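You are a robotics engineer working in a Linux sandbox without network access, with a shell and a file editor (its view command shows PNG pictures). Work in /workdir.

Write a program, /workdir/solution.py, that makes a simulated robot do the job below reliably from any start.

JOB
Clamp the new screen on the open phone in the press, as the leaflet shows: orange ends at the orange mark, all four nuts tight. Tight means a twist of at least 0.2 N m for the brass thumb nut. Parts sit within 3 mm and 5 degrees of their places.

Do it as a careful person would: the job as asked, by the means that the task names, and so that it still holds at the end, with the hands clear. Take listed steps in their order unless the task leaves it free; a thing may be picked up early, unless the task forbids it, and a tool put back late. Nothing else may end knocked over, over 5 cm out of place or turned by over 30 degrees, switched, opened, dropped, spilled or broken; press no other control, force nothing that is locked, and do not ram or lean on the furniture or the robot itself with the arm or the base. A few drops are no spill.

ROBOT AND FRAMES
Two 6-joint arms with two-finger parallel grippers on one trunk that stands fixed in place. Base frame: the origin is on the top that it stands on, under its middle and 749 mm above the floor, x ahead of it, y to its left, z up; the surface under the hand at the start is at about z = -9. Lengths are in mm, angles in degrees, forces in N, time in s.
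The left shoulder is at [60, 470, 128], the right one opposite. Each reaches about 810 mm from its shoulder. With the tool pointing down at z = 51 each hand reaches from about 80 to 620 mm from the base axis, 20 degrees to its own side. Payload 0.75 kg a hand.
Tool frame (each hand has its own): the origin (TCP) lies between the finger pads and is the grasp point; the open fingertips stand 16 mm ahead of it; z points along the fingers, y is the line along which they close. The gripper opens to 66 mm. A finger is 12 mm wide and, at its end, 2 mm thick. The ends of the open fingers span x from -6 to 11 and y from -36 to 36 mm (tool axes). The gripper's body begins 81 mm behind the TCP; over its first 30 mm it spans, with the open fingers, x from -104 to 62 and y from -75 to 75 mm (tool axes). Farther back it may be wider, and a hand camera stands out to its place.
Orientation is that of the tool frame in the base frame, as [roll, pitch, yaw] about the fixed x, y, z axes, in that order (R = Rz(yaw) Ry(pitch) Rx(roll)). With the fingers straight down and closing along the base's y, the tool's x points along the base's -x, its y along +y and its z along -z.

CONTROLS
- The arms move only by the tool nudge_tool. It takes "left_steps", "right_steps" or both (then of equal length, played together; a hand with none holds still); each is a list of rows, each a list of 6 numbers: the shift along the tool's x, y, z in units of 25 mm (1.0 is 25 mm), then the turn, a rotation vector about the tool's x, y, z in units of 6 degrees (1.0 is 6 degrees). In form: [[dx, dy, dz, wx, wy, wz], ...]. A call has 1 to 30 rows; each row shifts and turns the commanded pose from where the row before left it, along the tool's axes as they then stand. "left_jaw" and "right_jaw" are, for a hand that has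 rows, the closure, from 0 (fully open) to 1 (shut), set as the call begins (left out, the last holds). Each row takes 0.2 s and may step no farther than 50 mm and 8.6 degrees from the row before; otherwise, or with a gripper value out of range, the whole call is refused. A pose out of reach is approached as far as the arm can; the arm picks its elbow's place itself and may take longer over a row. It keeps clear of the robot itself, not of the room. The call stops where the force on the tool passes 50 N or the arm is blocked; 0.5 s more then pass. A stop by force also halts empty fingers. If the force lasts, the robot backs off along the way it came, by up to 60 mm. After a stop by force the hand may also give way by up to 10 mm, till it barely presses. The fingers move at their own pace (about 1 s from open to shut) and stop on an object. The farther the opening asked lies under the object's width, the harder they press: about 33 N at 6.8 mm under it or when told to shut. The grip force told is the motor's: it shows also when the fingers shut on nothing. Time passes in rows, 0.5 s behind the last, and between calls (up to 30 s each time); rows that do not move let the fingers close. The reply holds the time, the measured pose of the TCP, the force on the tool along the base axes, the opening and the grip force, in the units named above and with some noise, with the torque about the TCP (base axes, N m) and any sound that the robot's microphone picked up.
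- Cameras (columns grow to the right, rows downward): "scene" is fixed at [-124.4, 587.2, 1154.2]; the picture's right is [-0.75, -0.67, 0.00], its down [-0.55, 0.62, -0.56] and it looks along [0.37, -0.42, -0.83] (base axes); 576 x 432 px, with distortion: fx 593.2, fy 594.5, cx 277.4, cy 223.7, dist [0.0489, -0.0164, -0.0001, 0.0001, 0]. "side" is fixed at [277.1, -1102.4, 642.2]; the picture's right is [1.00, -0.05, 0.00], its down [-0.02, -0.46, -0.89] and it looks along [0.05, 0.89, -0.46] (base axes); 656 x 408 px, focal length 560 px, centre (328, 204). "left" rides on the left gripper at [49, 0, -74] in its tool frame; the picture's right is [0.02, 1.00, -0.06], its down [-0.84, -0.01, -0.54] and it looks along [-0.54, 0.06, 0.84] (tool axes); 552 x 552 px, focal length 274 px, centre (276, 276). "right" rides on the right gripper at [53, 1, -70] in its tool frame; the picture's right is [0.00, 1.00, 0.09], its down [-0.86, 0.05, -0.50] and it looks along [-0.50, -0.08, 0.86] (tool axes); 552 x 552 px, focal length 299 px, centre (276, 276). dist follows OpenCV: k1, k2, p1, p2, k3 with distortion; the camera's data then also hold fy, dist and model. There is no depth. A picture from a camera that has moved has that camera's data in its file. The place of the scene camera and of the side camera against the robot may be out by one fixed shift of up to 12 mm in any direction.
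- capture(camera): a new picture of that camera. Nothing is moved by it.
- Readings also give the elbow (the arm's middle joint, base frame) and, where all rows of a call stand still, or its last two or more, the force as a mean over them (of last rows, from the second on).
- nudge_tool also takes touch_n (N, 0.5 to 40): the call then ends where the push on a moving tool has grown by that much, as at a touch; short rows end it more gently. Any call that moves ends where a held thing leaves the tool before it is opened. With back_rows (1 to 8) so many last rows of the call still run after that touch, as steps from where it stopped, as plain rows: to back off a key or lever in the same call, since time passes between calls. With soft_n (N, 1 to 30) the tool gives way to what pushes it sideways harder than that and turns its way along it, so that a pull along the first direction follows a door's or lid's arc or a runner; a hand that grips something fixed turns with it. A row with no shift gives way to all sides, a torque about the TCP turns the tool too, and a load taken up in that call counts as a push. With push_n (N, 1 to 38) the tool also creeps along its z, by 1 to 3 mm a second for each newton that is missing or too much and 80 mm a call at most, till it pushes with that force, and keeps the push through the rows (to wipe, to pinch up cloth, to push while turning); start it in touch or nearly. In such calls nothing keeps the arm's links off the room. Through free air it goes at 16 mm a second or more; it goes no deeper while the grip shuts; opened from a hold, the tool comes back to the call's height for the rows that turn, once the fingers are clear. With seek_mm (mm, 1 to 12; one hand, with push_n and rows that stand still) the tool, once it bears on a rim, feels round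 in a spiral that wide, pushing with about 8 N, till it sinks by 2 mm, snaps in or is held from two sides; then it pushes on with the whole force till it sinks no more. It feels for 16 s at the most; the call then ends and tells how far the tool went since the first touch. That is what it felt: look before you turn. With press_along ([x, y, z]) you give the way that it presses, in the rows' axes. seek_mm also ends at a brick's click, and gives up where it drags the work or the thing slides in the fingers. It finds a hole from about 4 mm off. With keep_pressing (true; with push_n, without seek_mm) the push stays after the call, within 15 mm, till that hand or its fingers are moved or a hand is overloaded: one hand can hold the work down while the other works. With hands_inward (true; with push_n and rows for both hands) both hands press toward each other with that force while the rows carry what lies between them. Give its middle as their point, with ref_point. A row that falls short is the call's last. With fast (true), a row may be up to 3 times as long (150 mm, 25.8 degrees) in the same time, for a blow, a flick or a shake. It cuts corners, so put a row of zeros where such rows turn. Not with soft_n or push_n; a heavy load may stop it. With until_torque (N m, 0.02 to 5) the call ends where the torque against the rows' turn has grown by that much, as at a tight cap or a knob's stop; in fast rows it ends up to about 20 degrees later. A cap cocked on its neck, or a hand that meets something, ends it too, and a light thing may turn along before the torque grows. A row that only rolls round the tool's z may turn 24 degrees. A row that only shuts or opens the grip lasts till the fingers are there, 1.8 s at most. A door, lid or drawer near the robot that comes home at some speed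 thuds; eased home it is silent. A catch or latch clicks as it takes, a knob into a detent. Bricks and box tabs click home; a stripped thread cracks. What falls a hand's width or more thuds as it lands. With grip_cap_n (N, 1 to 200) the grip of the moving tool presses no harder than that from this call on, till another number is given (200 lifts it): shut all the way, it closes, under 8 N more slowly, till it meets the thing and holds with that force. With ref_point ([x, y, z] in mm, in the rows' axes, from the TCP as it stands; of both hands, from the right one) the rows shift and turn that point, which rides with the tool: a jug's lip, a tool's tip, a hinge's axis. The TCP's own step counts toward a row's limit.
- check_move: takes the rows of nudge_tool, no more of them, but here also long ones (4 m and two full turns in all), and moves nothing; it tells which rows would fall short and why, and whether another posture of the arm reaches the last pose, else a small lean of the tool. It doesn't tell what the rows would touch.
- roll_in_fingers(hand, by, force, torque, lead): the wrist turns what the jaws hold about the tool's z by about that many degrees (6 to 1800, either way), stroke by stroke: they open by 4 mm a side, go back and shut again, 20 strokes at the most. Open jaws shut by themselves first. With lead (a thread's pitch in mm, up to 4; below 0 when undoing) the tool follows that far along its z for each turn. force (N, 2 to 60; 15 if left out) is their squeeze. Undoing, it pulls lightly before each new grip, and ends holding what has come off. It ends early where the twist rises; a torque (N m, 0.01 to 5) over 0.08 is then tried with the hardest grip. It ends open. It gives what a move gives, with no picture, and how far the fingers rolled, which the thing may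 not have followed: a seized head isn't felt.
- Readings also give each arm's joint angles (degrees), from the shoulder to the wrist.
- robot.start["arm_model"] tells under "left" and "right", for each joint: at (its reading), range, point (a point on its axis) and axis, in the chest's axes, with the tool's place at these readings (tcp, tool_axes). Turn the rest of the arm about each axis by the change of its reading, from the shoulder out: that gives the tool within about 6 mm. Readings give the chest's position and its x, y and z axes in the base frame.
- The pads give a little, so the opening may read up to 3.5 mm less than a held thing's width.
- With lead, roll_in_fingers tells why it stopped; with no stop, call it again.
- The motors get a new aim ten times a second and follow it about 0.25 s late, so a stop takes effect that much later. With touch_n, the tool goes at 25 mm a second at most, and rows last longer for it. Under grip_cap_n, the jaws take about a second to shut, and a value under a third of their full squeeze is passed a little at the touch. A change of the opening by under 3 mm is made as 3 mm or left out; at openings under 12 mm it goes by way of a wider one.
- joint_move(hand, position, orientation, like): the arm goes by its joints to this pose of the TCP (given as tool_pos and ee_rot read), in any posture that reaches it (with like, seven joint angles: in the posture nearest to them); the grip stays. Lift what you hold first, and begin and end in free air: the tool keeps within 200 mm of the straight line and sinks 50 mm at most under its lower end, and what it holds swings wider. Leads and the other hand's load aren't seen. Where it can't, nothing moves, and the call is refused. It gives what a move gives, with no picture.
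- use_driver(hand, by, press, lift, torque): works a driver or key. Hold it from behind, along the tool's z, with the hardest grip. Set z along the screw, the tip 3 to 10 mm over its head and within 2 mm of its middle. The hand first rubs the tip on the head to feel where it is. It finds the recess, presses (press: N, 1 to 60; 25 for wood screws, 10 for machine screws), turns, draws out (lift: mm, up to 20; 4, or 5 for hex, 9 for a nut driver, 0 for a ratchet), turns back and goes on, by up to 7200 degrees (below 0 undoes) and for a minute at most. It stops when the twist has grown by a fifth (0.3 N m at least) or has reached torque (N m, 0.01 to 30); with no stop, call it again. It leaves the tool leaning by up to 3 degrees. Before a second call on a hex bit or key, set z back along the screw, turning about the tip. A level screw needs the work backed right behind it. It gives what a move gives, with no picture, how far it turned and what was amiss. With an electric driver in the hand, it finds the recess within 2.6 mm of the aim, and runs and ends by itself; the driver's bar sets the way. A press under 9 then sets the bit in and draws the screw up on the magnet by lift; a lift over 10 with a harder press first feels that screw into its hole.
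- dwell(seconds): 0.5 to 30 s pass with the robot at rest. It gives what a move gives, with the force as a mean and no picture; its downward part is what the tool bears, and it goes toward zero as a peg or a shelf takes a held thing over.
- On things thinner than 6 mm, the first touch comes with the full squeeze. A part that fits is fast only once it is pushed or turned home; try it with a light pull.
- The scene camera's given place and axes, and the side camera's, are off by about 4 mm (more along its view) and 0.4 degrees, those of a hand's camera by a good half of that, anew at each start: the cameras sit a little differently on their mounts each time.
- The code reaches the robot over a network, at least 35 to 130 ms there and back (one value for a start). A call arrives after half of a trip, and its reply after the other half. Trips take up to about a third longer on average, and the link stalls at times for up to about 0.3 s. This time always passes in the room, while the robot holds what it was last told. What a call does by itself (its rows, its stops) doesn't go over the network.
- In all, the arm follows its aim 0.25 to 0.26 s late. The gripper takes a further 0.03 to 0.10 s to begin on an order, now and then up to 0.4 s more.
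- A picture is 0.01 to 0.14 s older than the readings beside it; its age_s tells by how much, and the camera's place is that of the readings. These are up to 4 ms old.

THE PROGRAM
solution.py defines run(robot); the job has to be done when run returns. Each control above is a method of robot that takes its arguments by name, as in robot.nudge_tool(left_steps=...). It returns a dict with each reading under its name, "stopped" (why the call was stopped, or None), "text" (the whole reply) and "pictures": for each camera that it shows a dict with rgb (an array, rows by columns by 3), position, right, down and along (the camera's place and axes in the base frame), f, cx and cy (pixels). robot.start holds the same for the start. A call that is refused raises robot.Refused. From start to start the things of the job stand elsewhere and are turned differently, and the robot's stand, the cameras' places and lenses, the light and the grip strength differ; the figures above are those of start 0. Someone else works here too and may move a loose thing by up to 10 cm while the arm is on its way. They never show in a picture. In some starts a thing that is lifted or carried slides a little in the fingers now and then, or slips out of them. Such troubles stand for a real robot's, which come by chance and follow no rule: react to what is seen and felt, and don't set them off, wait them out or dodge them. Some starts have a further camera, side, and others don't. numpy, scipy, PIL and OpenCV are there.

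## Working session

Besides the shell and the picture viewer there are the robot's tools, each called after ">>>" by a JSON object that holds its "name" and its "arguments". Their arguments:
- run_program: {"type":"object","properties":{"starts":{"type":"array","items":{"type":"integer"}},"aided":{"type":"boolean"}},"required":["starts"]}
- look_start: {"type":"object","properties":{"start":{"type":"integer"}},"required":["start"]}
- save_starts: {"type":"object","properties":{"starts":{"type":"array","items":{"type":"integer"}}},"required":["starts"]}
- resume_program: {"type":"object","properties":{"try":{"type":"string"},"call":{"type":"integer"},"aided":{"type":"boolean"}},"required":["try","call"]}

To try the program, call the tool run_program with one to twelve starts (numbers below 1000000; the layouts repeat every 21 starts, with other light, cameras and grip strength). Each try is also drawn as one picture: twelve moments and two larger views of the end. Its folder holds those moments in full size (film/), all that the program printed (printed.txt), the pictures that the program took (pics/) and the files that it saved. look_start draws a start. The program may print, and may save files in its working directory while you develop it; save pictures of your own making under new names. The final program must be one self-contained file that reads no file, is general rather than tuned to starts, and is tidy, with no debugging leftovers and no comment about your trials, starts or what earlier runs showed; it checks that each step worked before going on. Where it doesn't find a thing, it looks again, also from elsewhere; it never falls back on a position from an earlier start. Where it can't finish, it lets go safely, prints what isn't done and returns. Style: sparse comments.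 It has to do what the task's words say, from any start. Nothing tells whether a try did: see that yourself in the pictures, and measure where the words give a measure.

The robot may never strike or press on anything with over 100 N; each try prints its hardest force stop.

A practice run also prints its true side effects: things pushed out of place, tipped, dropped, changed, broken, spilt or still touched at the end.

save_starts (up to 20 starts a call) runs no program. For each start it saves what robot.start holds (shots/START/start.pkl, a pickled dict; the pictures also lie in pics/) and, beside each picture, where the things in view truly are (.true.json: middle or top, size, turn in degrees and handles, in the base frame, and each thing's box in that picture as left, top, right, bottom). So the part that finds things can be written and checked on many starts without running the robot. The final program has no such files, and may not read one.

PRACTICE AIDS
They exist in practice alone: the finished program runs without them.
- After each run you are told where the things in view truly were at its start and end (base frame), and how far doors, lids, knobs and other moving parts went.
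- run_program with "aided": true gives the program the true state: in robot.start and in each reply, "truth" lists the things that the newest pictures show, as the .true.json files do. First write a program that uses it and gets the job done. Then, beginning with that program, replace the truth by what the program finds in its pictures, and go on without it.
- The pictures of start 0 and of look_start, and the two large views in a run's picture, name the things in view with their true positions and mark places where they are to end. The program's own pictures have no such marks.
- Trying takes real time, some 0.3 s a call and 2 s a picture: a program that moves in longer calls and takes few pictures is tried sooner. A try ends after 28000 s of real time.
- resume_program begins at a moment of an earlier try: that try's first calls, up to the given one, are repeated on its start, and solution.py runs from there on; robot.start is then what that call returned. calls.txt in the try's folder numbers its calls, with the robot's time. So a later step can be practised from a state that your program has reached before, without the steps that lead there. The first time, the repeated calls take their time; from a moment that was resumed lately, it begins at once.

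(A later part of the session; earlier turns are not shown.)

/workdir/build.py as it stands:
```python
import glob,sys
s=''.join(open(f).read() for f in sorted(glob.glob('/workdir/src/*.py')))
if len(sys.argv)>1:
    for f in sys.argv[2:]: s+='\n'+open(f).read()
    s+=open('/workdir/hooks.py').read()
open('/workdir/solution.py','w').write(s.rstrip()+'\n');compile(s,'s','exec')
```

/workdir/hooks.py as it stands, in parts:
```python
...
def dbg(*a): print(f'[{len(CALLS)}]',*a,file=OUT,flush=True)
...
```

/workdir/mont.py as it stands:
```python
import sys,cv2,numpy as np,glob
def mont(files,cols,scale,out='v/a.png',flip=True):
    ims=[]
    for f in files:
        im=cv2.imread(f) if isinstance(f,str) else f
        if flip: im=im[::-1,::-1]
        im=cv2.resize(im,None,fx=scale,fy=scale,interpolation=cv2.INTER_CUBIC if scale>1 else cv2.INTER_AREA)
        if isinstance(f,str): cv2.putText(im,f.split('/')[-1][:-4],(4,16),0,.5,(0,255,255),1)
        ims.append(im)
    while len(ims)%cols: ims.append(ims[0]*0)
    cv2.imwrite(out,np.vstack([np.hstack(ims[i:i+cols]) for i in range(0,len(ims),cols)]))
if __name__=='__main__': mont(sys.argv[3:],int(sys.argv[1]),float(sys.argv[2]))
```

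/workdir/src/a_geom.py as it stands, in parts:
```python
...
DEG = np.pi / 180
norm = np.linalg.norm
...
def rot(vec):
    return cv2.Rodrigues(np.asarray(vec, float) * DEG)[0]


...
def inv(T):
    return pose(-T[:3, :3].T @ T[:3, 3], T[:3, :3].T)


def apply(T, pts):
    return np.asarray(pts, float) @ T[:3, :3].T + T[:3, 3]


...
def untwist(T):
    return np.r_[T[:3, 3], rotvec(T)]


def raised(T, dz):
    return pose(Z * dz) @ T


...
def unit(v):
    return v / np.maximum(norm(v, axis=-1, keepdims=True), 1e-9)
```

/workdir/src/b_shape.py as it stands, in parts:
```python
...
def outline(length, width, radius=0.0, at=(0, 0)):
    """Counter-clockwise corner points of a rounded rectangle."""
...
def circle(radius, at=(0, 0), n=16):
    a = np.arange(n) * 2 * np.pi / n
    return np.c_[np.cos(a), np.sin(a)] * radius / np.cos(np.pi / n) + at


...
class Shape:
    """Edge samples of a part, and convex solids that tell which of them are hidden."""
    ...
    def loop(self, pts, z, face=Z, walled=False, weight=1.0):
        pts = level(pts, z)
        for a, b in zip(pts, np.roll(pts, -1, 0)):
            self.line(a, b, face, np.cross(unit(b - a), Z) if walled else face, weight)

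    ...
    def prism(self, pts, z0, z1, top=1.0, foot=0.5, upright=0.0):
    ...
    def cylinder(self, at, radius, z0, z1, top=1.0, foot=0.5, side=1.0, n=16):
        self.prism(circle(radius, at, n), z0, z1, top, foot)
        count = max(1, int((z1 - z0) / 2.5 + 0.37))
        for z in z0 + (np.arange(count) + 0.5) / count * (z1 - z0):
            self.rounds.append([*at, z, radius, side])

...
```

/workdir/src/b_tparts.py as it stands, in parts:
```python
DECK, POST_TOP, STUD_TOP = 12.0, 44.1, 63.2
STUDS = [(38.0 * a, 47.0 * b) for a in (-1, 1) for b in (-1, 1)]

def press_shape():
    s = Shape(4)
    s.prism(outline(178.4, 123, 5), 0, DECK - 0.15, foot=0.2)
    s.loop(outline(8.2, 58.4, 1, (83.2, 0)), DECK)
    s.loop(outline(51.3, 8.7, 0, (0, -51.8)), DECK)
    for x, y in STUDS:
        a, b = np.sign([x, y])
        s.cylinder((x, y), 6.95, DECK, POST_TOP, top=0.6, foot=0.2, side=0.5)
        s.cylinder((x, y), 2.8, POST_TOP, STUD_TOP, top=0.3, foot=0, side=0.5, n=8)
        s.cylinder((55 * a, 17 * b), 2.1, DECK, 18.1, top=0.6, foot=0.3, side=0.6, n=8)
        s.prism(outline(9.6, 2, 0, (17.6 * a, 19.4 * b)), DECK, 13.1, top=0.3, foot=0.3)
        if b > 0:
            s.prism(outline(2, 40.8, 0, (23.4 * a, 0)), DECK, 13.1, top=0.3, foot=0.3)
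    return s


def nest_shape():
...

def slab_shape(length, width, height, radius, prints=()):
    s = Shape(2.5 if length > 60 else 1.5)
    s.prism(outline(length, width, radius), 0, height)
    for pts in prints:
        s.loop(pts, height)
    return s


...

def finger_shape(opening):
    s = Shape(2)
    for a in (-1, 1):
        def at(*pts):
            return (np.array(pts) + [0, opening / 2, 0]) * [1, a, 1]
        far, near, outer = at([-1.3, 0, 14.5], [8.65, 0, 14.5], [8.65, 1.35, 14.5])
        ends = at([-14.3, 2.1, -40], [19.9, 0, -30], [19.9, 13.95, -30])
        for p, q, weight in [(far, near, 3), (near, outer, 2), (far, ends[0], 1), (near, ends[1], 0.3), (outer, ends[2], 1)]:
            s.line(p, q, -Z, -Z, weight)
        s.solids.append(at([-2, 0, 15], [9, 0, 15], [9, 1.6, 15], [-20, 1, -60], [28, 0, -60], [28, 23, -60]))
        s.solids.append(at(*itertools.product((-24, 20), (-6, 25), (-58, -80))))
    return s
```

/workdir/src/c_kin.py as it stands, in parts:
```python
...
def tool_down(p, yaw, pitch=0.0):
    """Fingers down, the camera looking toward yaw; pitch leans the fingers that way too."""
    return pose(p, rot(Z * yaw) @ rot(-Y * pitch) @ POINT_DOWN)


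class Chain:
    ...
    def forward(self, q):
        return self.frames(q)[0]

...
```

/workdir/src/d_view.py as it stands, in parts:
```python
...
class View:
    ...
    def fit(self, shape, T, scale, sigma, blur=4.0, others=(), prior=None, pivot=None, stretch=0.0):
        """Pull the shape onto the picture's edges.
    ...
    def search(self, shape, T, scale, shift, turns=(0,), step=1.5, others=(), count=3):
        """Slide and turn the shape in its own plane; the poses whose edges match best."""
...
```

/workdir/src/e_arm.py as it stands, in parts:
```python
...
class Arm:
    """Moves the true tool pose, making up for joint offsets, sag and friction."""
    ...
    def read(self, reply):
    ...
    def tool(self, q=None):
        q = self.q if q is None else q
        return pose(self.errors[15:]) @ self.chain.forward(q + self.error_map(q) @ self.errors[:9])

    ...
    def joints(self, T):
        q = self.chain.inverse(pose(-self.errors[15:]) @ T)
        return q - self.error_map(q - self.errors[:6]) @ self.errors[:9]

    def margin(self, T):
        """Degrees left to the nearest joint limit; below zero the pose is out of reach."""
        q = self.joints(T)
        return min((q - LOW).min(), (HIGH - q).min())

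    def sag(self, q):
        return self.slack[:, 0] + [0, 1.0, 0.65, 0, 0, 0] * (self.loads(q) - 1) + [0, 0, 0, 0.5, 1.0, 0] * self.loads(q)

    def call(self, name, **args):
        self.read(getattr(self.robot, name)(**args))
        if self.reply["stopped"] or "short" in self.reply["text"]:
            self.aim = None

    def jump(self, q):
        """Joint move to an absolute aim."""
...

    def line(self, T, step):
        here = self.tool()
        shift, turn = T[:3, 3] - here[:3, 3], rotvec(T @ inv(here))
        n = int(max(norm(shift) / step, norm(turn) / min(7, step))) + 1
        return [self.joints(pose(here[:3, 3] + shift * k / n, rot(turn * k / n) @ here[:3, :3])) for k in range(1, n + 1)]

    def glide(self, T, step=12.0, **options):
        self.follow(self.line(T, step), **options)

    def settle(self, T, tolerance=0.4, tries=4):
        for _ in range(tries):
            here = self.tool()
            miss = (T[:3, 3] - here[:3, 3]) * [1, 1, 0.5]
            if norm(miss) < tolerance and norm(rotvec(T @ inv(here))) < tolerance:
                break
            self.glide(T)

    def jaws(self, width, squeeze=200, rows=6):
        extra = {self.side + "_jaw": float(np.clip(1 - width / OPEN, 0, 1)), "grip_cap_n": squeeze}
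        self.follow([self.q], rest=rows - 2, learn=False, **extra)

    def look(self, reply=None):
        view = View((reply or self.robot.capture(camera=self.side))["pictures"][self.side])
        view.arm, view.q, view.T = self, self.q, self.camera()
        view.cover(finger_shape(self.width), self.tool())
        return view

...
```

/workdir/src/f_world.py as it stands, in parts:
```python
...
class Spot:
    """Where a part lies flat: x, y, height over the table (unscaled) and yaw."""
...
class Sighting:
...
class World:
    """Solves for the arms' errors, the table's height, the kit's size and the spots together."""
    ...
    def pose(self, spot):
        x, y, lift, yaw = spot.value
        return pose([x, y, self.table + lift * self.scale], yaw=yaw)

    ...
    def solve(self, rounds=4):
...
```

View /workdir/v/a.png

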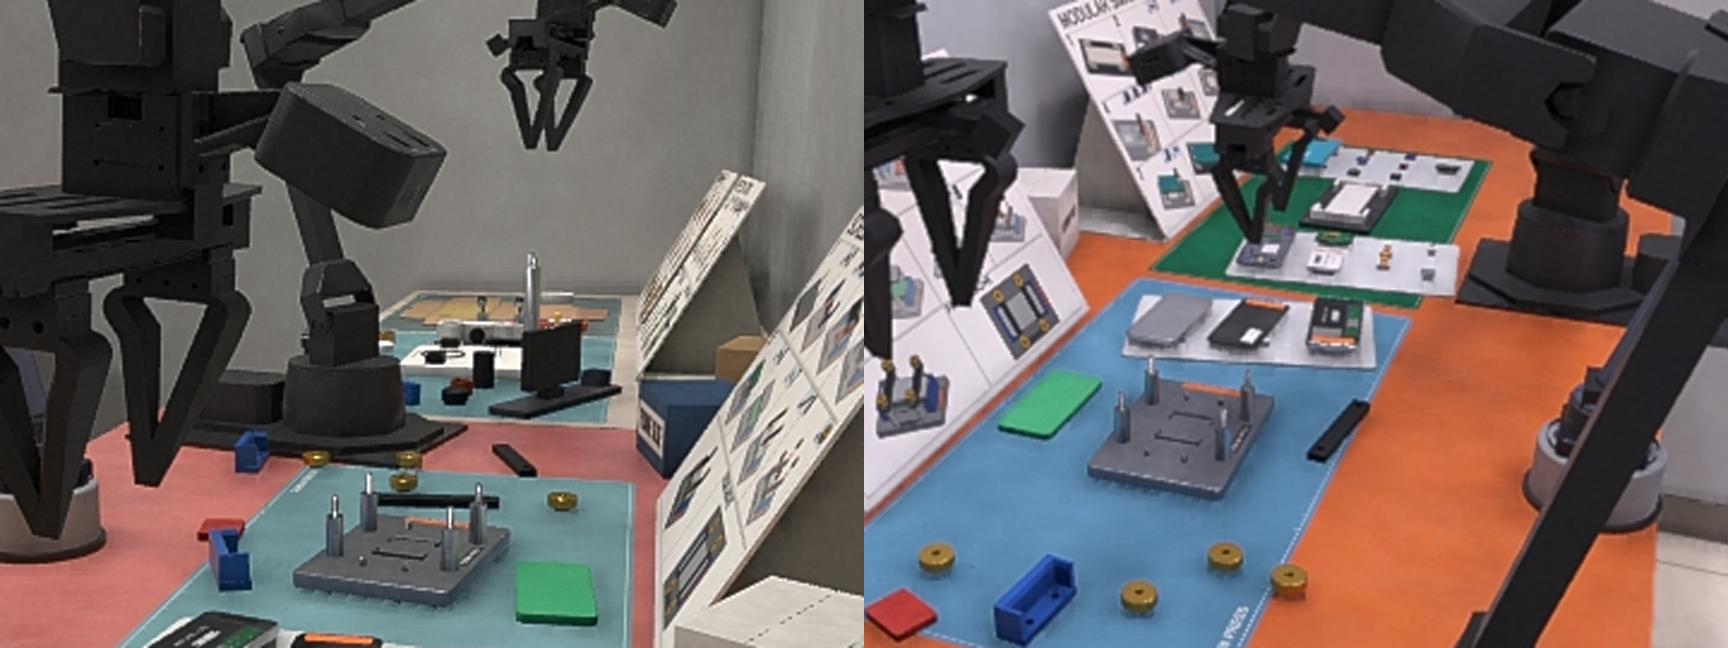

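```bash
cd /workdir && python3 - <<'EOF'
p='/workdir/src/b_tparts.py';s=open(p).read()
s=s.replace('''DECK, POST_TOP, STUD_TOP = 12.0, 44.1, 63.2
STUDS = [(38.0 * a, 47.0 * b) for a in (-1, 1) for b in (-1, 1)]''','''DECK, POST_TOP, STUD_TOP = 12.0, 44.2, 63.3
STUDS = [(38.25 * a, 47.3 * b) for a in (-1, 1) for b in (-1, 1)]''')
s=s.replace("outline(178.4, 123, 5)","outline(179.6, 123.8, 5)").replace("outline(8.2, 58.4, 1, (83.2, 0))","outline(8.2, 58.8, 1, (83.75, 0))").replace("outline(51.3, 8.7, 0, (0, -51.8))","outline(51.6, 8.8, 0, (0, -52.15))").replace("6.95, DECK","7, DECK").replace("(55 * a, 17 * b)","(55.35 * a, 17.1 * b)").replace("(17.6 * a, 19.4 * b)","(17.7 * a, 19.5 * b)").replace("outline(2, 40.8, 0, (23.4 * a, 0))","outline(2, 41, 0, (23.55 * a, 0))")
a=s.index('def slab_shape');b=s.index('def finger_shape')
s=s[:a]+'''def slab_shape(length, width, height, radius, top=1.0, foot=0.5, prints=()):
    s = Shape(2.5 if length > 60 else 1.5)
    s.prism(outline(length, width, radius), 0, height, top, foot)
    for pts in prints:
        s.loop(pts, height)
    return s


def phone_shape():
    s = slab_shape(124, 58, 7, 8, top=0, foot=0.1, prints=[
        outline(120.3, 54.3, 6.5), outline(12.3, 44.4, 2, (51.8, 0))])
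    for pts in [[(-44, 25), (-44, 11.3), (39.8, 11.3), (39.8, 25)], [(44, 7.3), (22.3, 7.3), (22.3, -23.3), (44, -23.3)],
                [(-5.5, 13), (-5.5, 23)], [(13.3, 13), (13.3, 23)]]:
        for a, b in zip(pts, pts[1:]):
            s.line([*a, 7], [*b, 7], Z, Z)
    return s


def screen_shape():
    return slab_shape(123.3, 57.5, 2.5, 7, prints=[outline(12, 44.5, 2, (54, 0)), outline(31.4, 13.2, 0, (-34.25, -14.15))])


def bar_shape():
    s = Shape(2)
    s.prism(outline(17.8, 115.9), 0, 8.8, foot=0.7, upright=1)
    for y in (-47.25, 47.25):
        s.loop(circle(3.65, (0, y)), 8.8)
    return s


def nut_shape():
    s = Shape(2)
    s.cylinder((0, 0), 13.2, 4.2, 13.2, top=0, foot=0.4, n=32)
    s.loop(circle(13.1, n=40), 13.9)
    s.loop(circle(3.15), 13.9)
    return s


'''+s[b:]
s=s.replace("(np.array(pts) + [0, opening / 2, 0])","(np.array(pts) + [0.75, opening / 2, 0])")
s+='''class Kind:
    """A sort of part: `period` is the turn that leaves it looking the same, `grips` maps the hand's
    yaw on it to the width held, `tips` is where the fingertips go, `guide` how deep its seat is."""

    def __init__(self, name, shape, size, period, grips=None, tips=(0, 0, 1.8), guide=0.0, lift=0.0):
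        self.name, self.shape, self.size, self.period = name, shape, np.array(size, float), period
        self.grips, self.tips, self.guide, self.lift = grips, np.array(tips, float), guide, lift


RIBS = 11.0
PRESS = Kind("press base", press_shape(), (180, 124, STUD_TOP), 360)
BED = Kind("bed", slab_shape(43.8, 35.9, 7.8, 3), (44, 36, 8), 180, {0: 36, 180: 36, 90: 44, 270: 44}, (0, 0, 2.2), 1.2)
NEST = Kind("nest", nest_shape(), (25, 70, 29), 360, {90: 9.4, 270: 9.4}, (7.8, 0, 12), 6.2)
PHONE = Kind("phone", phone_shape(), (124, 58, 7), 360, {0: 58, 180: 58}, (0, 0, -1), 21, RIBS)
SCREEN = Kind("screen", screen_shape(), (124, 58, 2.5), 360, {0: 58, 180: 58}, (0, 0, -1.8), 14, RIBS)
PAD = Kind("pad", slab_shape(122.9, 56.8, 7.8, 6.7), (123, 57, 8), 180, {0: 57, 180: 57}, guide=11.5)
PLATE = Kind("plate", slab_shape(123, 57.4, 5.9, 6.8, foot=0.2), (123, 57.4, 6), 180, {0: 57.4, 180: 57.4}, (0, 0, 0), 3.5, RIBS)
BAR = Kind("bar", bar_shape(), (18, 116, 9), 180, {90: 18, 270: 18}, guide=19.2)
NUT = Kind("nut", nut_shape(), (27, 27, 14), 30, {yaw: 27 for yaw in range(0, 360, 30)})


'''
open(p,'w').write(s)

p='/workdir/src/e_arm.py';s=open(p).read()
a=s.index('    def line(self');b=s.index('    def glide')
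s=s[:a]+'''    def line(self, T, step, start=None, floor=None):
        """Joint angles along a straight line, kept above `floor`; the wrist rolls within its range."""
        start = self.q if start is None else start
        here, end = self.tool(start), self.joints(T)
        n = int(max(norm((T - here)[:3, 3]), 3 * np.abs(end - start).max()) / step) + 1
        path = []
        for share in np.arange(1, n) / n:
            q = start + share * (end - start)
            between, R = here + share * (T - here), self.tool(q)[:3, :3]
            R = rot(np.cross(R[:, 2], unit(between[:3, 2])) / DEG) @ R
            if floor:
                between[2, 3] = max(between[2, 3], floor(between[:3, 3]))
            path.append(np.r_[self.joints(pose(between[:3, 3], R))[:5], q[5]])
        return path + [end]

'''+s[b:]
open(p,'w').write(s)
EOF
cat > x3.py <<'EOF'
TN={'press base':PRESS,'blue end nest':NEST,'red bed block':BED,'open phone body':PHONE,'new screen':SCREEN,'green rubber pad':PAD,'pressure plate':PLATE,'black cross bar':BAR,'brass thumb nut':NUT}
def run(robot):
    L,R=arms=[Arm(robot,'left'),Arm(robot,'right')];W=World(arms);A=L
    tb=[t for t in robot.start['truth'] if t['name']=='press base'][0];W.scale=tb['size'][0]/180
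    base=Spot(*tb['centre'][:2],0,tb['yaw']);b=W.pose(base)[:3,3]
    R.jump(R.joints(tool_down([300,-470,230],0)))
    out=unit((b-A.chain.shoulder)*[1,1,0]);head=np.degrees(np.arctan2(out[1],out[0]));S=PRESS.shape
    for turn,lean,dist in((0,0,230),(0,25,200),(80,12,210),(-80,12,210),(-150,25,200)):
        for extra in range(0,40,4):
            Rm=rot(np.cross(out,Z)*(lean+extra))@tool_down(Z,head+turn)[:3,:3]
            T=pose(b+Z*15-Rm@(A.mount[:3,3]+unit(np.array([-.33,0,.94]))*dist),Rm)
            if A.margin(T)>3: break
        A.glide(T,40);v=A.look()
        f=max([v.fit(S,c,W.scale,[5,5,8,4,4,4],4) for c in v.search(S,W.pose(base),W.scale,30,range(-8,9,2),2,count=6)],key=lambda f:f.score);f=v.fit(S,f.T,W.scale,[5,5,8,4,4,4],2)
        W.sightings.append(Sighting(base,v,f));W.solve();dbg('cal',f.score,W.table,W.scale)
    def tr(name,near):
        c=[t for t in SPY.truth if t['name']==name]
        return min(c,key=lambda t:norm(np.array(t['centre'][:2])-near[:2])) if c else None
    def rel(T): return untwist(inv(goal)@T)
    nuts=[t for t in robot.start['truth'] if t['name']=='brass thumb nut']
    studs=sorted(STUDS,key=lambda p:norm(apply(W.pose(base),[*p,0])-A.chain.shoulder))
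    for i,(t,st) in enumerate(zip(nuts,studs)):
        s=W.scale;N=pose([*t['centre'][:2],W.table]);yaw=-45
        G=lambda N,h:tool_down(N[:3,3]+Z*(16.5+h),yaw)
        A.glide(G(N,80),30);A.jaws(42)
        for h in (25,0):
            v=A.look();c=v.search(NUT.shape,N,s,100 if h else 6,step=2)
            f=max([v.fit(NUT.shape,T,s,[4,4,.7,.3,.3,.1],3) for T in c],key=lambda f:f.score);dbg('nut',f.score,f.T[:3,3]-N[:3,3]);N=pose(f.T[:3,3])
            A.glide(G(N,h or 12));A.settle(G(N,h or 12))
        A.glide(G(N,0),4);A.settle(G(N,0));dbg('at grasp',untwist(inv(G(N,0))@A.tool()))
        held=inv(A.tool())@pose(N[:3,3],yaw=yaw)
        A.jaws(0,20,8);dbg('width',A.width,27*s,A.reply['left_grasp_force'])
        A.glide(G(N,90));v=A.look();f=v.fit(NUT.shape,A.tool()@held,s,[2,2,1,1,2,.1],6);dbg('held',untwist(inv(held)@inv(A.tool())@f.T),f.score,(inv(A.tool())@f.T)[:3,3]);held=inv(A.tool())@f.T
        goal=pose(apply(W.pose(base),np.array([*st,STUD_TOP])*s),yaw=head)
        if A.margin(raised(goal,25)@inv(held))<0: dbg('far');A.glide(G(N,0));A.jaws(42);A.glide(G(N,90));continue
        A.glide(raised(goal,25)@inv(held),25);v=A.look()
        f=v.fit(S,W.pose(base),s,[2,2,2,1,1,1],3,others=[(NUT.shape,A.tool()@held)]);dbg('base',f.score,f.count,untwist(inv(W.pose(base))@f.T))
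        W.sightings.append(Sighting(base,v,f));W.solve()
        g2=pose(apply(f.T,np.array([*st,STUD_TOP])*s),yaw=head);dbg('stud shift',rel(g2));goal=g2
        off=pose([[0,0,0],[1.5,0,0],[0,0,0],[0,2.5,0]][i]);T=goal@off@inv(held)
        A.glide(raised(T,2.5),5);A.settle(raised(T,2.5),.3,6);dbg('above',rel(A.tool()@held),A.reply['left_wrist_force']);A.look()
        for d in (0,-2,-4):
            A.glide(raised(T,d),2,learn=False);dbg('down',d,rel(A.tool()@held),A.reply['left_wrist_force'])
        A.look();dbg(tr('brass thumb nut',goal[:3,3]))
        for k in range(8):
            A.call('roll_in_fingers',hand='left',by=[360,720][k] if k<2 else 1800,lead=1.0,torque=.3);A.aim=None
            txt=A.reply['text'];A.look();dbg('rolled',rel(A.tool()@held),A.width,A.q[5],SPY.t,tr('brass thumb nut',goal[:3,3]),tr('press base',goal[:3,3]))
            if tr('brass thumb nut',goal[:3,3])['centre'][2]<30: break
        A.glide(raised(A.tool(),50))
EOF
python3 build.py dev x3.py
```

```text
(no output)
```

>>> {"name": "run_program", "arguments": {"starts": [1,8,14], "aided": true}}

```text
start 1: the program ran to its end; ended at 646 s after 77 calls; force stops 0; side effects: press nut0 was turned back after it was tightened; picture: runs/011_start1/film.png
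truly, at the start (base frame, mm): press base middle [293.0, 77.0, 25.0], turned 93.0 degrees; blue end nest middle [183.0, -7.0, 8.0], turned -144.0 degrees; blue end nest middle [28.0, 316.0, 8.0], turned -161.0 degrees; red bed block middle [122.0, 88.0, -2.0], turned -69.0 degrees; open phone body middle [259.0, -181.0, 9.0], turned -90.0 degrees; new screen middle [342.0, -173.0, 7.0], turned 106.0 degrees; green rubber pad middle [417.0, 55.0, -2.0], turned -73.0 degrees; pressure plate middle [441.0, -162.0, 9.0], turned 115.0 degrees; black cross bar middle [252.0, 252.0, -2.0], turned -70.0 degrees; black cross bar middle [266.0, 438.0, -2.0], turned 32.0 degrees; brass thumb nut middle [205.0, 290.0, 1.0], turned 82.0 degrees; brass thumb nut middle [89.0, 340.0, 1.0], turned 159.0 degrees; brass thumb nut middle [358.0, 288.0, 1.0], turned 173.0 degrees; brass thumb nut middle [175.0, 377.0, 1.0], turned -23.0 degrees; green main board middle [401.0, -454.0, 7.0], turned -67.0 degrees; brown link board middle [326.0, -439.0, 5.0], turned -67.0 degrees
truly, at the end (base frame, mm): press base middle [294.0, 78.0, 25.0], turned 92.0 degrees; blue end nest middle [183.0, -7.0, 8.0], turned -144.0 degrees; blue end nest middle [28.0, 316.0, 8.0], turned -161.0 degrees; red bed block middle [122.0, 88.0, -2.0], turned -69.0 degrees; open phone body middle [259.0, -181.0, 9.0], turned -90.0 degrees; new screen middle [342.0, -173.0, 7.0], turned 106.0 degrees; green rubber pad middle [417.0, 55.0, -2.0], turned -73.0 degrees; pressure plate middle [441.0, -162.0, 9.0], turned 115.0 degrees; black cross bar middle [252.0, 252.0, -2.0], turned -70.0 degrees; black cross bar middle [266.0, 438.0, -2.0], turned 32.0 degrees; brass thumb nut middle [248.0, 113.0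, 56.0], turned 103.0 degrees; brass thumb nut middle [89.0, 340.0, 1.0], turned 159.0 degrees; brass thumb nut middle [358.0, 288.0, 1.0], turned 173.0 degrees; brass thumb nut middle [175.0, 377.0, 1.0], turned -23.0 degrees; white sim reader middle [295.0, -494.0, 6.0], turned -67.0 degrees; brown link board middle [326.0, -439.0, 5.0], turned -67.0 degrees
CRASH

start 8: the program ran to its end; ended at 897 s after 210 calls; force stops 11, the hardest at 78 N; side effects: press nut2 was turned back after it was tightened; picture: runs/011_start8/film.png
truly, at the start (base frame, mm): press base middle [280.0, 91.0, 25.0], turned -81.0 degrees; blue end nest middle [351.0, 365.0, 8.0], turned -29.0 degrees; blue end nest middle [439.0, 348.0, 8.0], turned -131.0 degrees; red bed block middle [406.0, 258.0, -2.0], turned -120.0 degrees; open phone body middle [237.0, -162.0, 8.0], turned -88.0 degrees; new screen middle [325.0, -176.0, 5.0], turned 82.0 degrees; green rubber pad middle [403.0, 69.0, -2.0], turned -96.0 degrees; pressure plate middle [423.0, -182.0, 7.0], turned -96.0 degrees; black cross bar middle [132.0, -11.0, -2.0], turned -41.0 degrees; black cross bar middle [36.0, 296.0, -2.0], turned -119.0 degrees; brass thumb nut middle [228.0, 319.0, 1.0], turned -72.0 degrees; brass thumb nut middle [173.0, 353.0, 1.0], turned -76.0 degrees; brass thumb nut middle [205.0, 249.0, 1.0], turned -155.0 degrees; brass thumb nut middle [236.0, 418.0, 1.0], turned 21.0 degrees; green main board middle [375.0, -453.0, 8.0], turned -95.0 degrees; phone frame middle [455.0, -415.0, 11.0], turned -95.0 degrees
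truly, at the end (base frame, mm): press base middle [377.0, 140.0, 29.0], turned -29.0 degrees; blue end nest middle [352.0, 366.0, 8.0], turned -29.0 degrees; blue end nest middle [439.0, 348.0, 8.0], turned -131.0 degrees; red bed block middle [431.0, 244.0, -2.0], turned -91.0 degrees; open phone body middle [237.0, -162.0, 8.0], turned -88.0 degrees; new screen middle [325.0, -176.0, 5.0], turned 82.0 degrees; green rubber pad middle [427.0, 34.0, -2.0], turned -123.0 degrees; pressure plate middle [423.0, -182.0, 7.0], turned -96.0 degrees; black cross bar middle [132.0, -11.0, -2.0], turned -41.0 degrees; black cross bar middle [36.0, 296.0, -2.0], turned -119.0 degrees; brass thumb nut middle [245.0, 16.0, 1.0], turned -84.0 degrees; brass thumb nut middle [173.0, 353.0, 1.0], turned -76.0 degrees; brass thumb nut middle [320.0, 119.0, 60.0], turned 51.0 degrees; brass thumb nut middle [336.0, 79.0, 7.0], turned 155.0 degrees; white sim reader middle [256.0, -437.0, 7.0], turned -95.0 degrees; brown link board middle [313.0, -402.0, 6.0], turned -95.0 degrees

start 14: the program ran to its end; ended at 562 s after 198 calls; force stops 0; side effects: none; picture: runs/011_start14/film.png
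truly, at the start (base frame, mm): press base middle [334.0, 92.0, 26.0], turned -94.0 degrees; blue end nest middle [441.0, 352.0, 7.0], turned -172.0 degrees; blue end nest middle [252.0, 208.0, 7.0], turned 138.0 degrees; red bed block middle [396.0, 254.0, -4.0], turned -143.0 degrees; open phone body middle [469.0, -176.0, 7.0], turned -82.0 degrees; new screen middle [370.0, -187.0, 4.0], turned -94.0 degrees; green rubber pad middle [463.0, 73.0, -4.0], turned -83.0 degrees; pressure plate middle [275.0, -181.0, 6.0], turned -85.0 degrees; black cross bar middle [128.0, 117.0, -4.0], turned -143.0 degrees; black cross bar middle [178.0, -4.0, -4.0], turned -94.0 degrees; brass thumb nut middle [101.0, 248.0, -1.0], turned -173.0 degrees; brass thumb nut middle [101.0, 348.0, -1.0], turned -163.0 degrees; brass thumb nut middle [357.0, 300.0, -1.0], turned 132.0 degrees; brass thumb nut middle [265.0, 379.0, -1.0], turned -107.0 degrees; ribbed rest middle [369.0, -190.0, -3.0], turned -98.0 degrees; leaflet middle [613.0, 59.0, 121.0], turned -87.0 degrees
truly, at the end (base frame, mm): press base middle [173.0, 300.0, 45.0], turned -43.0 degrees; blue end nest middle [441.0, 352.0, 7.0], turned -172.0 degrees; blue end nest middle [214.0, 235.0, 5.0], turned -34.0 degrees; red bed block middle [396.0, 254.0, -4.0], turned -143.0 degrees; open phone body middle [469.0, -176.0, 7.0], turned -82.0 degrees; new screen middle [370.0, -187.0, 4.0], turned -94.0 degrees; green rubber pad middle [463.0, 73.0, -4.0], turned -83.0 degrees; pressure plate middle [275.0, -181.0, 6.0], turned -85.0 degrees; black cross bar middle [128.0, 117.0, -4.0], turned -143.0 degrees; black cross bar middle [178.0, -4.0, -4.0], turned -94.0 degrees; brass thumb nut middle [106.0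, 293.0, 79.0], turned 121.0 degrees; brass thumb nut middle [99.0, 343.0, 0.0], turned -165.0 degrees; brass thumb nut middle [280.0, 56.0, -1.0], turned -45.0 degrees; brass thumb nut middle [385.0, 51.0, -1.0], turned 93.0 degrees; leaflet middle [613.0, 59.0, 121.0], turned -87.0 degrees; white sim reader middle [265.0, -468.0, 4.0], turned -93.0 degrees
```

```bash
cd /workdir && cut -c1-330 runs/011_start1/out.txt | head -60; echo; cut -c1-260 runs/011_start14/out.txt | head -70
```

```text
[4] cal 0.7218493609357196 -6.010651075679155 0.9854889954593281
[6] cal 0.6091275126775972 -3.9952465353462023 0.9711900570724191
[8] cal 0.6867771723717371 -4.926184513143402 0.974444653480967
[10] cal 0.7289042877315874 -4.355636783404944 0.9740972808969768
[12] cal 0.719910798300257 -4.817117292859662 0.9766761276951696
[16] nut 0.7525053033281364 [ 1.5  -2.53  0.31]
[22] nut 0.7152669639938416 [-0.04  0.25  0.66]
[32] at grasp [-0.55 -0.64  0.07  0.15 -0.09  0.27]
[33] width 25.2 26.37025544776958 17.8
[35] held [-1.09 -0.27 -0.41 -0.03  1.27  0.  ] 0.6951964058389701 [ 1.67  0.4  16.84]
[37] base 0.7127039272280605 205.20181237210568 [-0.14 -0.75  0.69  0.01  0.14 -0.01]
[37] stud shift [0.35 0.68 0.6  0.   0.   0.  ]
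[44] above [ 0.87 -0.41  3.64 -0.04 -0.21  0.16] [-2.4, 5.5, -0.9]
[46] down 0 [ 1.45  0.2   0.44 -0.02 -0.16  0.05] [-0.6, -0.8, 0.8]
[47] down -2 [ 0.09 -0.28 -1.77 -0.06 -0.09 -0.01] [0.8, -0.8, 1.3]
[48] down -4 [ 0.2  -0.21 -3.68  0.02  0.01 -0.04] [-0.3, -0.5, 3.0]
[49] {'name': 'brass thumb nut', 'centre': [246.0, 112.0, 60.0], 'size': [26.0, 26.0, 14.0], 'yaw': 68.0, 'tilt': 0, 'foot_top_z': [53.0, 67.0]}
[50]   reply roll_in_fingers None ['fingers rolled: 223.0', 'strokes: 4']
[51] rolled [   2.2    -0.62   -9.33    2.47    0.64 -114.45] 66.0 -109.60654796295316 135.3 {'name': 'brass thumb nut', 'centre': [246.0, 112.0, 59.0], 'size': [26.0, 26.0, 14.0], 'yaw': 172.0, 'tilt': 0, 'foot_top_z': [52.0, 66.0]} {'name': 'press base', 'centre': [293.0, 77.0, 25.0], 'size': [175.0, 120.0, 61.0], 'yaw': 93.0,
[52]   reply roll_in_fingers None ['fingers rolled: 581.0', 'strokes: 5']
[53] rolled [  5.09  -0.76 -21.42  -3.97  -2.4  178.56] 66.0 -175.28491206407367 218.8 {'name': 'brass thumb nut', 'centre': [246.0, 112.0, 58.0], 'size': [26.0, 26.0, 14.0], 'yaw': -49.0, 'tilt': 0, 'foot_top_z': [51.0, 64.0]} {'name': 'press base', 'centre': [293.0, 77.0, 25.0], 'size': [175.0, 120.0, 61.0], 'yaw': 93.0, 'tilt
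[54]   reply roll_in_fingers None ['fingers rolled: 161.0', 'strokes: 3']
[55] rolled [  3.74  -0.29 -32.96  -2.93  -3.32 177.99] 66.0 -175.21146108378102 282.4 {'name': 'brass thumb nut', 'centre': [246.0, 112.0, 57.0], 'size': [26.0, 26.0, 14.0], 'yaw': 163.0, 'tilt': 0, 'foot_top_z': [50.0, 64.0]} {'name': 'press base', 'centre': [293.0, 77.0, 25.0], 'size': [175.0, 120.0, 61.0], 'yaw': 93.0, 'tilt
[56]   reply roll_in_fingers None ['fingers rolled: 162.0', 'strokes: 4']
[57] rolled [  5.44  -0.46 -45.97  -3.12  -1.94 178.97] 66.0 -175.1912521472334 358.3 {'name': 'brass thumb nut', 'centre': [246.0, 112.0, 57.0], 'size': [26.0, 26.0, 14.0], 'yaw': 5.0, 'tilt': 0, 'foot_top_z': [50.0, 64.0]} {'name': 'press base', 'centre': [293.0, 77.0, 25.0], 'size': [175.0, 120.0, 61.0], 'yaw': 93.0, 'tilt': 
[58]   reply roll_in_fingers None ['fingers rolled: 2.0', 'strokes: 2']
[59] rolled [   4.93    1.71  -50.92    2.13    1.89 -152.73] 66.0 -147.4063572894816 424.2 {'name': 'brass thumb nut', 'centre': [246.0, 112.0, 57.0], 'size': [26.0, 26.0, 14.0], 'yaw': 10.0, 'tilt': 0, 'foot_top_z': [50.0, 64.0]} {'name': 'press base', 'centre': [293.0, 77.0, 25.0], 'size': [175.0, 120.0, 61.0], 'yaw': 93.0, '
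[60]   reply roll_in_fingers the force on the tool changed by as much as was asked; the commanded pose is now the measured one ['stopped: the force on the tool changed by as much as was asked; the commanded pose is now the measured one', 'fingers rolled: 0.0', 'strokes: 0']
[61] rolled [  5.28   0.96 -46.18  -0.93  -3.11 178.97] 66.0 -174.679245364025 463.1 {'name': 'brass thumb nut', 'centre': [246.0, 112.0, 57.0], 'size': [26.0, 26.0, 14.0], 'yaw': 10.0, 'tilt': 0, 'foot_top_z': [50.0, 64.0]} {'name': 'press base', 'centre': [293.0, 77.0, 25.0], 'size': [175.0, 120.0, 61.0], 'yaw': 93.0, 'tilt': 
[62]   reply roll_in_fingers None ['fingers rolled: 246.0', 'strokes: 4']
[63] rolled [   5.81   -3.18  -47.29    2.4     0.25 -168.85] 65.3 -164.09137636940983 552.4 {'name': 'brass thumb nut', 'centre': [248.0, 113.0, 56.0], 'size': [26.0, 26.0, 14.0], 'yaw': 99.0, 'tilt': 0, 'foot_top_z': [49.0, 63.0]} {'name': 'press base', 'centre': [294.0, 78.0, 25.0], 'size': [175.0, 120.0, 61.0], 'yaw': 92.0, 
[64]   reply roll_in_fingers None ['fingers rolled: 3.0', 'strokes: 3']
[65] rolled [  3.69  -6.9  -51.83  -2.17  -1.58 177.57] 66.0 -175.96962591603855 626.3 {'name': 'brass thumb nut', 'centre': [248.0, 113.0, 56.0], 'size': [26.0, 26.0, 14.0], 'yaw': 103.0, 'tilt': 0, 'foot_top_z': [49.0, 63.0]} {'name': 'press base', 'centre': [294.0, 78.0, 25.0], 'size': [175.0, 120.0, 61.0], 'yaw': 92.0, 'tilt
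[71] nut 0.7347338581473692 [ 2.2  -2.2   0.33]
[72]   reply nudge_tool None ["left hand out of reach, approached as far as the arm can: row 3 (row 3: the arm would meet the robot's body; short by 4.0 mm and 0.0 degrees)"]
[74]   reply nudge_tool None ["left hand out of reach, approached as far as the arm can: row 1 (row 1: the arm would meet the robot's body; short by 4.0 mm and 1.0 degrees)"]
[76]   reply nudge_tool None ["left hand out of reach, approached as far as the arm can: row 1 (row 1: the arm would meet the robot's body; short by 4.0 mm and 1.0 degrees)"]
[77] REFUSED joint_move it found no way there; nothing moved
[77] Traceback (most recent call last):
  File "solution.py", line 539, in jump
    self.call("joint_move", hand=self.side, position=T[:3, 3].tolist(), like=np.insert(aim, 2, 0).tolist(),
    ~~~~~~~~~^^^^^^^^^^^^^^^^^^^^^^^^^^^^^^^^^^^^^^^^^^^^^^^^^^^^^^^^^^^^^^^^^^^^^^^^^^^^^^^^^^^^^^^^^^^^^^
              orientation=Rotation.from_matrix(T[:3, :3]).as_euler("xyz", degrees=True).tolist())
              ^^^^^^^^^^^^^^^^^^^^^^^^^^^^^^^^^^^^^^^^^^^^^^^^^^^^^^^^^^^^^^^^^^^^^^^^^^^^^^^^^^^
  File "solution.py", line 529, in call
    self.read(getattr(self.robot, name)(**args))
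              ~~~~~~~~~~~~~~~~~~~~~~~~~^^^^^^^^
  File "solution.py", line 772, in g
    try: o=f(**kw)
           ~^^^^^^
           ~~~~~~~~~~~~^^
Refused: it found no way there; nothing moved

During handling of the above exception, another exception occurred:

Traceback (most recent call last):

[4] cal 0.6834990057215267 -2.559808431243305 1.0314604145192123
[6] cal 0.6469284965752379 -4.315855064908603 1.0724987685898963
[8] cal 0.6438159591578703 -5.078445674300821 1.0796817418844797
[10] cal 0.6654957275686424 -4.9525189337642415 1.0815617160283681
[12] cal 0.7050809630383493 -5.099672508224289 1.0819412037906133
[16] nut 0.8285327954366837 [-3.04  1.46  0.04]
[22] nut 0.7439948401090125 [-0.22 -0.14 -0.11]
[29] at grasp [ 0.21 -0.06  0.2  -0.02 -0.16  0.04]
[30] width 27.9 29.21241250234656 19.1
[32] held [ 0.45 -0.14 -0.53 -0.04  1.04  0.  ] 0.7127758596982571 [-0.62 -0.09 16.84]
[34] base 0.7034032896601385 204.81923304465505 [-0.43  0.83  0.19  0.39  0.19 -0.06]
[34] stud shift [ 0.06  0.48 -0.03  0.    0.    0.  ]
[41] above [-0.24 -0.34  2.32 -0.11  0.07 -0.15] [-0.5, 1.0, -0.9]
[43] down 0 [-0.38  0.03  0.21 -0.01  0.14  0.07] [-0.3, -0.6, 1.3]
[44] down -2 [-0.03  0.1  -2.18  0.08 -0.06 -0.02] [0.7, -1.2, 0.7]
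[45] down -4 [-0.41 -0.1  -3.3   0.06 -0.08 -0.03] [-1.2, -0.7, 3.0]
[46] {'name': 'brass thumb nut', 'centre': [287.0, 137.0, 64.0], 'size': [29.0, 29.0, 15.0], 'yaw': 178.0, 'tilt': 0, 'foot_top_z': [57.0, 72.0]}
[47]   reply roll_in_fingers None ['fingers rolled: 332.0', 'strokes: 5']
[48] rolled [   2.05   -0.41  -14.94    1.79    1.9  -158.79] 65.9 -157.50556317558144 144.4 {'name': 'brass thumb nut', 'centre': [287.0, 137.0, 63.0], 'size': [29.0, 29.0, 15.0], 'yaw': -145.0, 'tilt': 0, 'foot_top_z': [56.0, 71.0]} {'name': 'press base', 'c
[49]   reply roll_in_fingers None ['fingers rolled: 211.0', 'strokes: 2']
[50] rolled [  -1.82    0.66  -22.71    1.07    3.03 -147.69] 65.9 -145.8951323532666 206.6 {'name': 'brass thumb nut', 'centre': [287.0, 137.0, 63.0], 'size': [29.0, 29.0, 15.0], 'yaw': 2.0, 'tilt': 0, 'foot_top_z': [55.0, 70.0]} {'name': 'press base', 'centr
[51]   reply roll_in_fingers None ['fingers rolled: 103.0', 'strokes: 3']
[52] rolled [   2.37   -0.55  -41.41   -0.42    5.89 -179.55] 65.7 -175.40158853304277 269.4 {'name': 'brass thumb nut', 'centre': [287.0, 137.0, 62.0], 'size': [29.0, 29.0, 15.0], 'yaw': -98.0, 'tilt': 0, 'foot_top_z': [55.0, 70.0]} {'name': 'press base', 'ce
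[53]   reply roll_in_fingers the grip shut on nothing ['fingers rolled: 0.0', 'strokes: 0', 'stopped: the grip shut on nothing']
[54] rolled [   1.9     2.11  -51.21   -1.44    5.35 -178.41] 18.1 -174.97343621472376 313.0 {'name': 'brass thumb nut', 'centre': [287.0, 137.0, 62.0], 'size': [29.0, 29.0, 15.0], 'yaw': -96.0, 'tilt': 0, 'foot_top_z': [55.0, 70.0]} {'name': 'press base', 'ce
[55]   reply roll_in_fingers the jaws are shut, and hold nothing ['fingers rolled: 0.0', 'strokes: 0', 'stopped: the jaws are shut, and hold nothing']
[56] rolled [   1.83    1.87  -51.32   -1.49    4.73 -178.11] 17.6 -175.0835690447084 313.9 {'name': 'brass thumb nut', 'centre': [287.0, 137.0, 62.0], 'size': [29.0, 29.0, 15.0], 'yaw': -95.0, 'tilt': 0, 'foot_top_z': [55.0, 70.0]} {'name': 'press base', 'cen
[57]   reply roll_in_fingers the jaws are shut, and hold nothing ['fingers rolled: 0.0', 'strokes: 0', 'stopped: the jaws are shut, and hold nothing']
[58] rolled [   1.86    1.72  -51.36   -0.98    4.38 -177.93] 17.2 -175.07159550540592 314.9 {'name': 'brass thumb nut', 'centre': [287.0, 137.0, 62.0], 'size': [29.0, 29.0, 15.0], 'yaw': -94.0, 'tilt': 0, 'foot_top_z': [55.0, 70.0]} {'name': 'press base', 'ce
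[59]   reply roll_in_fingers the jaws are shut, and hold nothing ['fingers rolled: 0.0', 'strokes: 0', 'stopped: the jaws are shut, and hold nothing']
[60] rolled [   1.8     1.57  -51.36   -1.01    4.09 -177.93] 17.0 -175.26938988461916 315.8 {'name': 'brass thumb nut', 'centre': [287.0, 137.0, 62.0], 'size': [29.0, 29.0, 15.0], 'yaw': -94.0, 'tilt': 0, 'foot_top_z': [55.0, 70.0]} {'name': 'press base', 'ce
[61]   reply roll_in_fingers the jaws are shut, and hold nothing ['fingers rolled: 0.0', 'strokes: 0', 'stopped: the jaws are shut, and hold nothing']
[62] rolled [   1.79    1.51  -51.46   -1.03    3.82 -177.8 ] 16.8 -175.3115388696348 316.8 {'name': 'brass thumb nut', 'centre': [287.0, 137.0, 62.0], 'size': [29.0, 29.0, 15.0], 'yaw': -94.0, 'tilt': 0, 'foot_top_z': [55.0, 70.0]} {'name': 'press base', 'cen
[66]   reply nudge_tool stopped in row 11 (left hand): the held thing left the tool; the commanded pose is now the measured one ['stopped in row 11 (left hand): the held thing left the tool; the commanded pose is now the measured one']
[69] nut 0.21148683844152089 [18.8  12.93  0.02]
[70]   reply nudge_tool None ["left hand out of reach, approached as far as the arm can: row 4 (row 4: the arm would meet the robot's body; short by 9.0 mm and 0.0 degrees)"]
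[72]   reply nudge_tool None ["left hand out of reach, approached as far as the arm can: row 2 (row 2: the arm would meet the robot's body; short by 5.0 mm and 0.0 degrees)"]
[74]   reply nudge_tool None ["left hand out of reach, approached as far as the arm can: row 2 (row 2: the arm would meet the robot's body; short by 3.0 mm and 0.0 degrees)"]
[76]   reply nudge_tool None ["left hand out of reach, approached as far as the arm can: row 2 (row 2: the arm would meet the robot's body; short by 6.0 mm and 1.0 degrees)"]
[78]   reply nudge_tool None ["left hand out of reach, approached as far as the arm can: row 2 (row 2: the arm would meet the robot's body; short by 3.0 mm and 0.0 degrees)"]
[79] nut 0.14130318280544885 [0.3  0.09 0.03]
[81]   reply nudge_tool None ["left hand out of reach, approached as far as the arm can: row 2 (row 2: the arm would meet the robot's body; short by 5.0 mm and 0.0 degrees)"]
[83]   reply nudge_tool None ["left hand out of reach, approached as far as the arm can: row 2 (row 2: the arm would meet the robot's body; short by 4.0 mm and 0.0 degrees)"]
[85]   reply nudge_tool None ["left hand out of reach, approached as far as the arm can: row 2 (row 2: the arm would meet the robot's body; short by 4.0 mm and 0.0 degrees)"]
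[87]   reply nudge_tool None ["left hand out of reach, approached as far as the arm can: row 3 (row 3: the arm would meet the robot's body; short by 11.0 mm and 1.0 degrees)"]
[89]   reply nudge_tool None ["left hand out of reach, approached as far as the arm can: row 3 (row 3: the arm would meet the robot's body; short by 11.0 mm and 1.0 degrees)"]
[91]   reply nudge_tool None ["left hand out of reach, approached as far as the arm can: row 5 (row 5: the arm would meet the robot's body; short by 4.0 mm and 0.0 degrees)"]
[93]   reply nudge_tool None ["left hand out of reach, approached as far as the arm can: row 2 (row 2: the arm would meet the robot's body; short by 4.0 mm and 1.0 degrees)"]
[95]   reply nudge_tool None ["left hand out of reach, approached as far as the arm can: row 2 (row 2: the arm would meet the robot's body; short by 4.0 mm and 1.0 degrees)"]
[97]   reply nudge_tool None ["left hand out of reach, approached as far as the arm can: row 2 (row 2: the arm would meet the robot's body; short by 4.0 mm and 1.0 degrees)"]
[99]   reply nudge_tool None ["left hand out of reach, approached as far as the arm can: row 2 (row 2: the arm would meet the robot's body; short by 3.0 mm and 1.0 degrees)"]
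[99] at grasp [-27.85  -2.9  -37.1    1.42  -6.22  -3.23]
[101] width 0.0 29.051613770249155 0.1
[103] held [ 0.53  0.17  0.09  0.01 -0.05 -0.  ] 0.08599249441642492 [32.69  6.05 50.13]
[105] base 0.032465033767710864 250.16279849329425 [-0.34 -0.03 -0.4  -0.21 -0.1  -0.21]
[105] stud shift [ 0.01  0.46 -0.66  0.    0.    0.  ]
[112] above [ 0.67 -0.12  2.7  -0.06  0.19 -0.02] [-0.9, 1.5, 0.3]
[114] down 0 [ 2.76  0.36  0.86  0.04 -0.26  0.  ] [0.9, 1.0, 1.8]
[115] down -2 [ 2.59  0.46 -2.49  0.05 -0.35  0.02] [1.4, 0.1, 2.2]
[116] down -4 [ 2.23 -0.43 -4.67  0.03 -0.13  0.02] [0.1, 0.4, 0.8]
[117] {'name': 'brass thumb nut', 'centre': [357.0, 300.0, -1.0], 'size': [29.0, 29.0, 15.0], 'yaw': 132.0, 'tilt': 0, 'foot_top_z': [-8.0, 7.0]}
[118]   reply roll_in_fingers the jaws are shut, and hold nothing ['fingers rolled: 0.0', 'strokes: 0', 'stopped: the jaws are shut, and hold nothing']
[119] rolled [ 2.17 -0.52 -4.66  0.02 -0.12  0.02] 0.0 -7.107921708877168 385.5 {'name': 'brass thumb nut', 'centre': [357.0, 300.0, -1.0], 'size': [29.0, 29.0, 15.0], 'yaw': 132.0, 'tilt': 0, 'foot_top_z': [-8.0, 7.0]} {'name': 'press base', 'centre': [173.0,
[124] nut 0.7155174497340882 [-3.2   1.58  0.29]
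[127] nut 0.7305165237892626 [-0.27  0.51  0.26]
[137] at grasp [-0.16 -0.87 -0.23  0.2  -0.02 -0.12]
[138] width 28.3 29.03319581335669 18.9
[140] held [ 0.53 -1.03 -0.62 -0.04  1.21 -0.  ] 0.6862752307167933 [-0.36 -0.1  17.35]
[142] base 0.060671211745214115 218.37665822924467 [-0.39  1.28 -0.9   0.05  0.21  0.08]
[142] stud shift [ 0.75  1.04 -1.09  0.    0.    0.  ]
```

```bash
cd /workdir
cat > x4.py <<'EOF'
def run(robot):
    L,R=arms=[Arm(robot,'left'),Arm(robot,'right')];A=L
    R.jump(R.joints(tool_down([300,-470,230],0)))
    def chk(T,show=False):
        q=A.joints(T);P=[A.chain.forward(a-A.sag(a)) for a in (A.joints(raised(T,80)),q)];H=A.chain.forward(A.aim);rows=[]
        for p in P: rows.append((untwist(inv(H)@p)/[25,25,25,6,6,6]).tolist());H=p
        o=SPY._r.check_move(left_steps=rows)
        if show: dbg(o)
        return o['text']
    import re
    for az in (-90,-45):
      for w in (66,30):
        if (az,w)==(-45,30): continue
        for yaw in (0,45,90,135,165):
            A.glide(tool_down(A.chain.shoulder*[1,1,0]+rot(Z*az)@X*260+Z*150,az+yaw),40);A.jaws(w)
            for lean in (0,15):
                line=''
                for r in (110,125,140,155,170,190):
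                    o=rot(Z*az)@X;T=tool_down(A.chain.shoulder*[1,1,0]+o*r+Z*10,az+yaw);T[:3,:3]=rot(-np.cross(o,Z)*lean)@T[:3,:3]
                    t=chk(T,yaw==0 and az==-90 and lean==0 and w==66 and r in(110,190));m=re.findall(r'short by ([\d.]+)',t);line+=f' {m[-1] if m else "ok":>5}{"b" if "body" in t else " "}'
                dbg(az,w,yaw,lean,line)
    for yaw in (0,45,90,135,165):
        A.glide(tool_down([230,160,150],-135+yaw),40);A.jaws(66);line=''
        for r in (80,100,120,140,160,180):
            t=chk(tool_down([r*.707,r*.707,10],-135+yaw));m=re.findall(r'short by ([\d.]+)',t);line+=f' {m[-1] if m else "ok":>5}{"b" if "body" in t else " "}'
        dbg('trunk',yaw,line)
EOF
python3 build.py dev x4.py; python3 mont.py 4 .8 runs/011_start1/pics/0{22,35,37,45,49,51,71,16}_left.png
```

```text
[ WARN:0@0.009] global loadsave.cpp:275 findDecoder imread_('runs/011_start1/pics/022_left.png'): can't open/read file: check file path/integrity
Traceback (most recent call last):
  File "/workdir/mont.py", line 12, in <module>
    if __name__=='__main__': mont(sys.argv[3:],int(sys.argv[1]),float(sys.argv[2]))
                             ~~~~^^^^^^^^^^^^^^^^^^^^^^^^^^^^^^^^^^^^^^^^^^^^^^^^^^
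  File "/workdir/mont.py", line 6, in mont
    if flip: im=im[::-1,::-1]
                ~~^^^^^^^^^^^
TypeError: 'NoneType' object is not subscriptable
```

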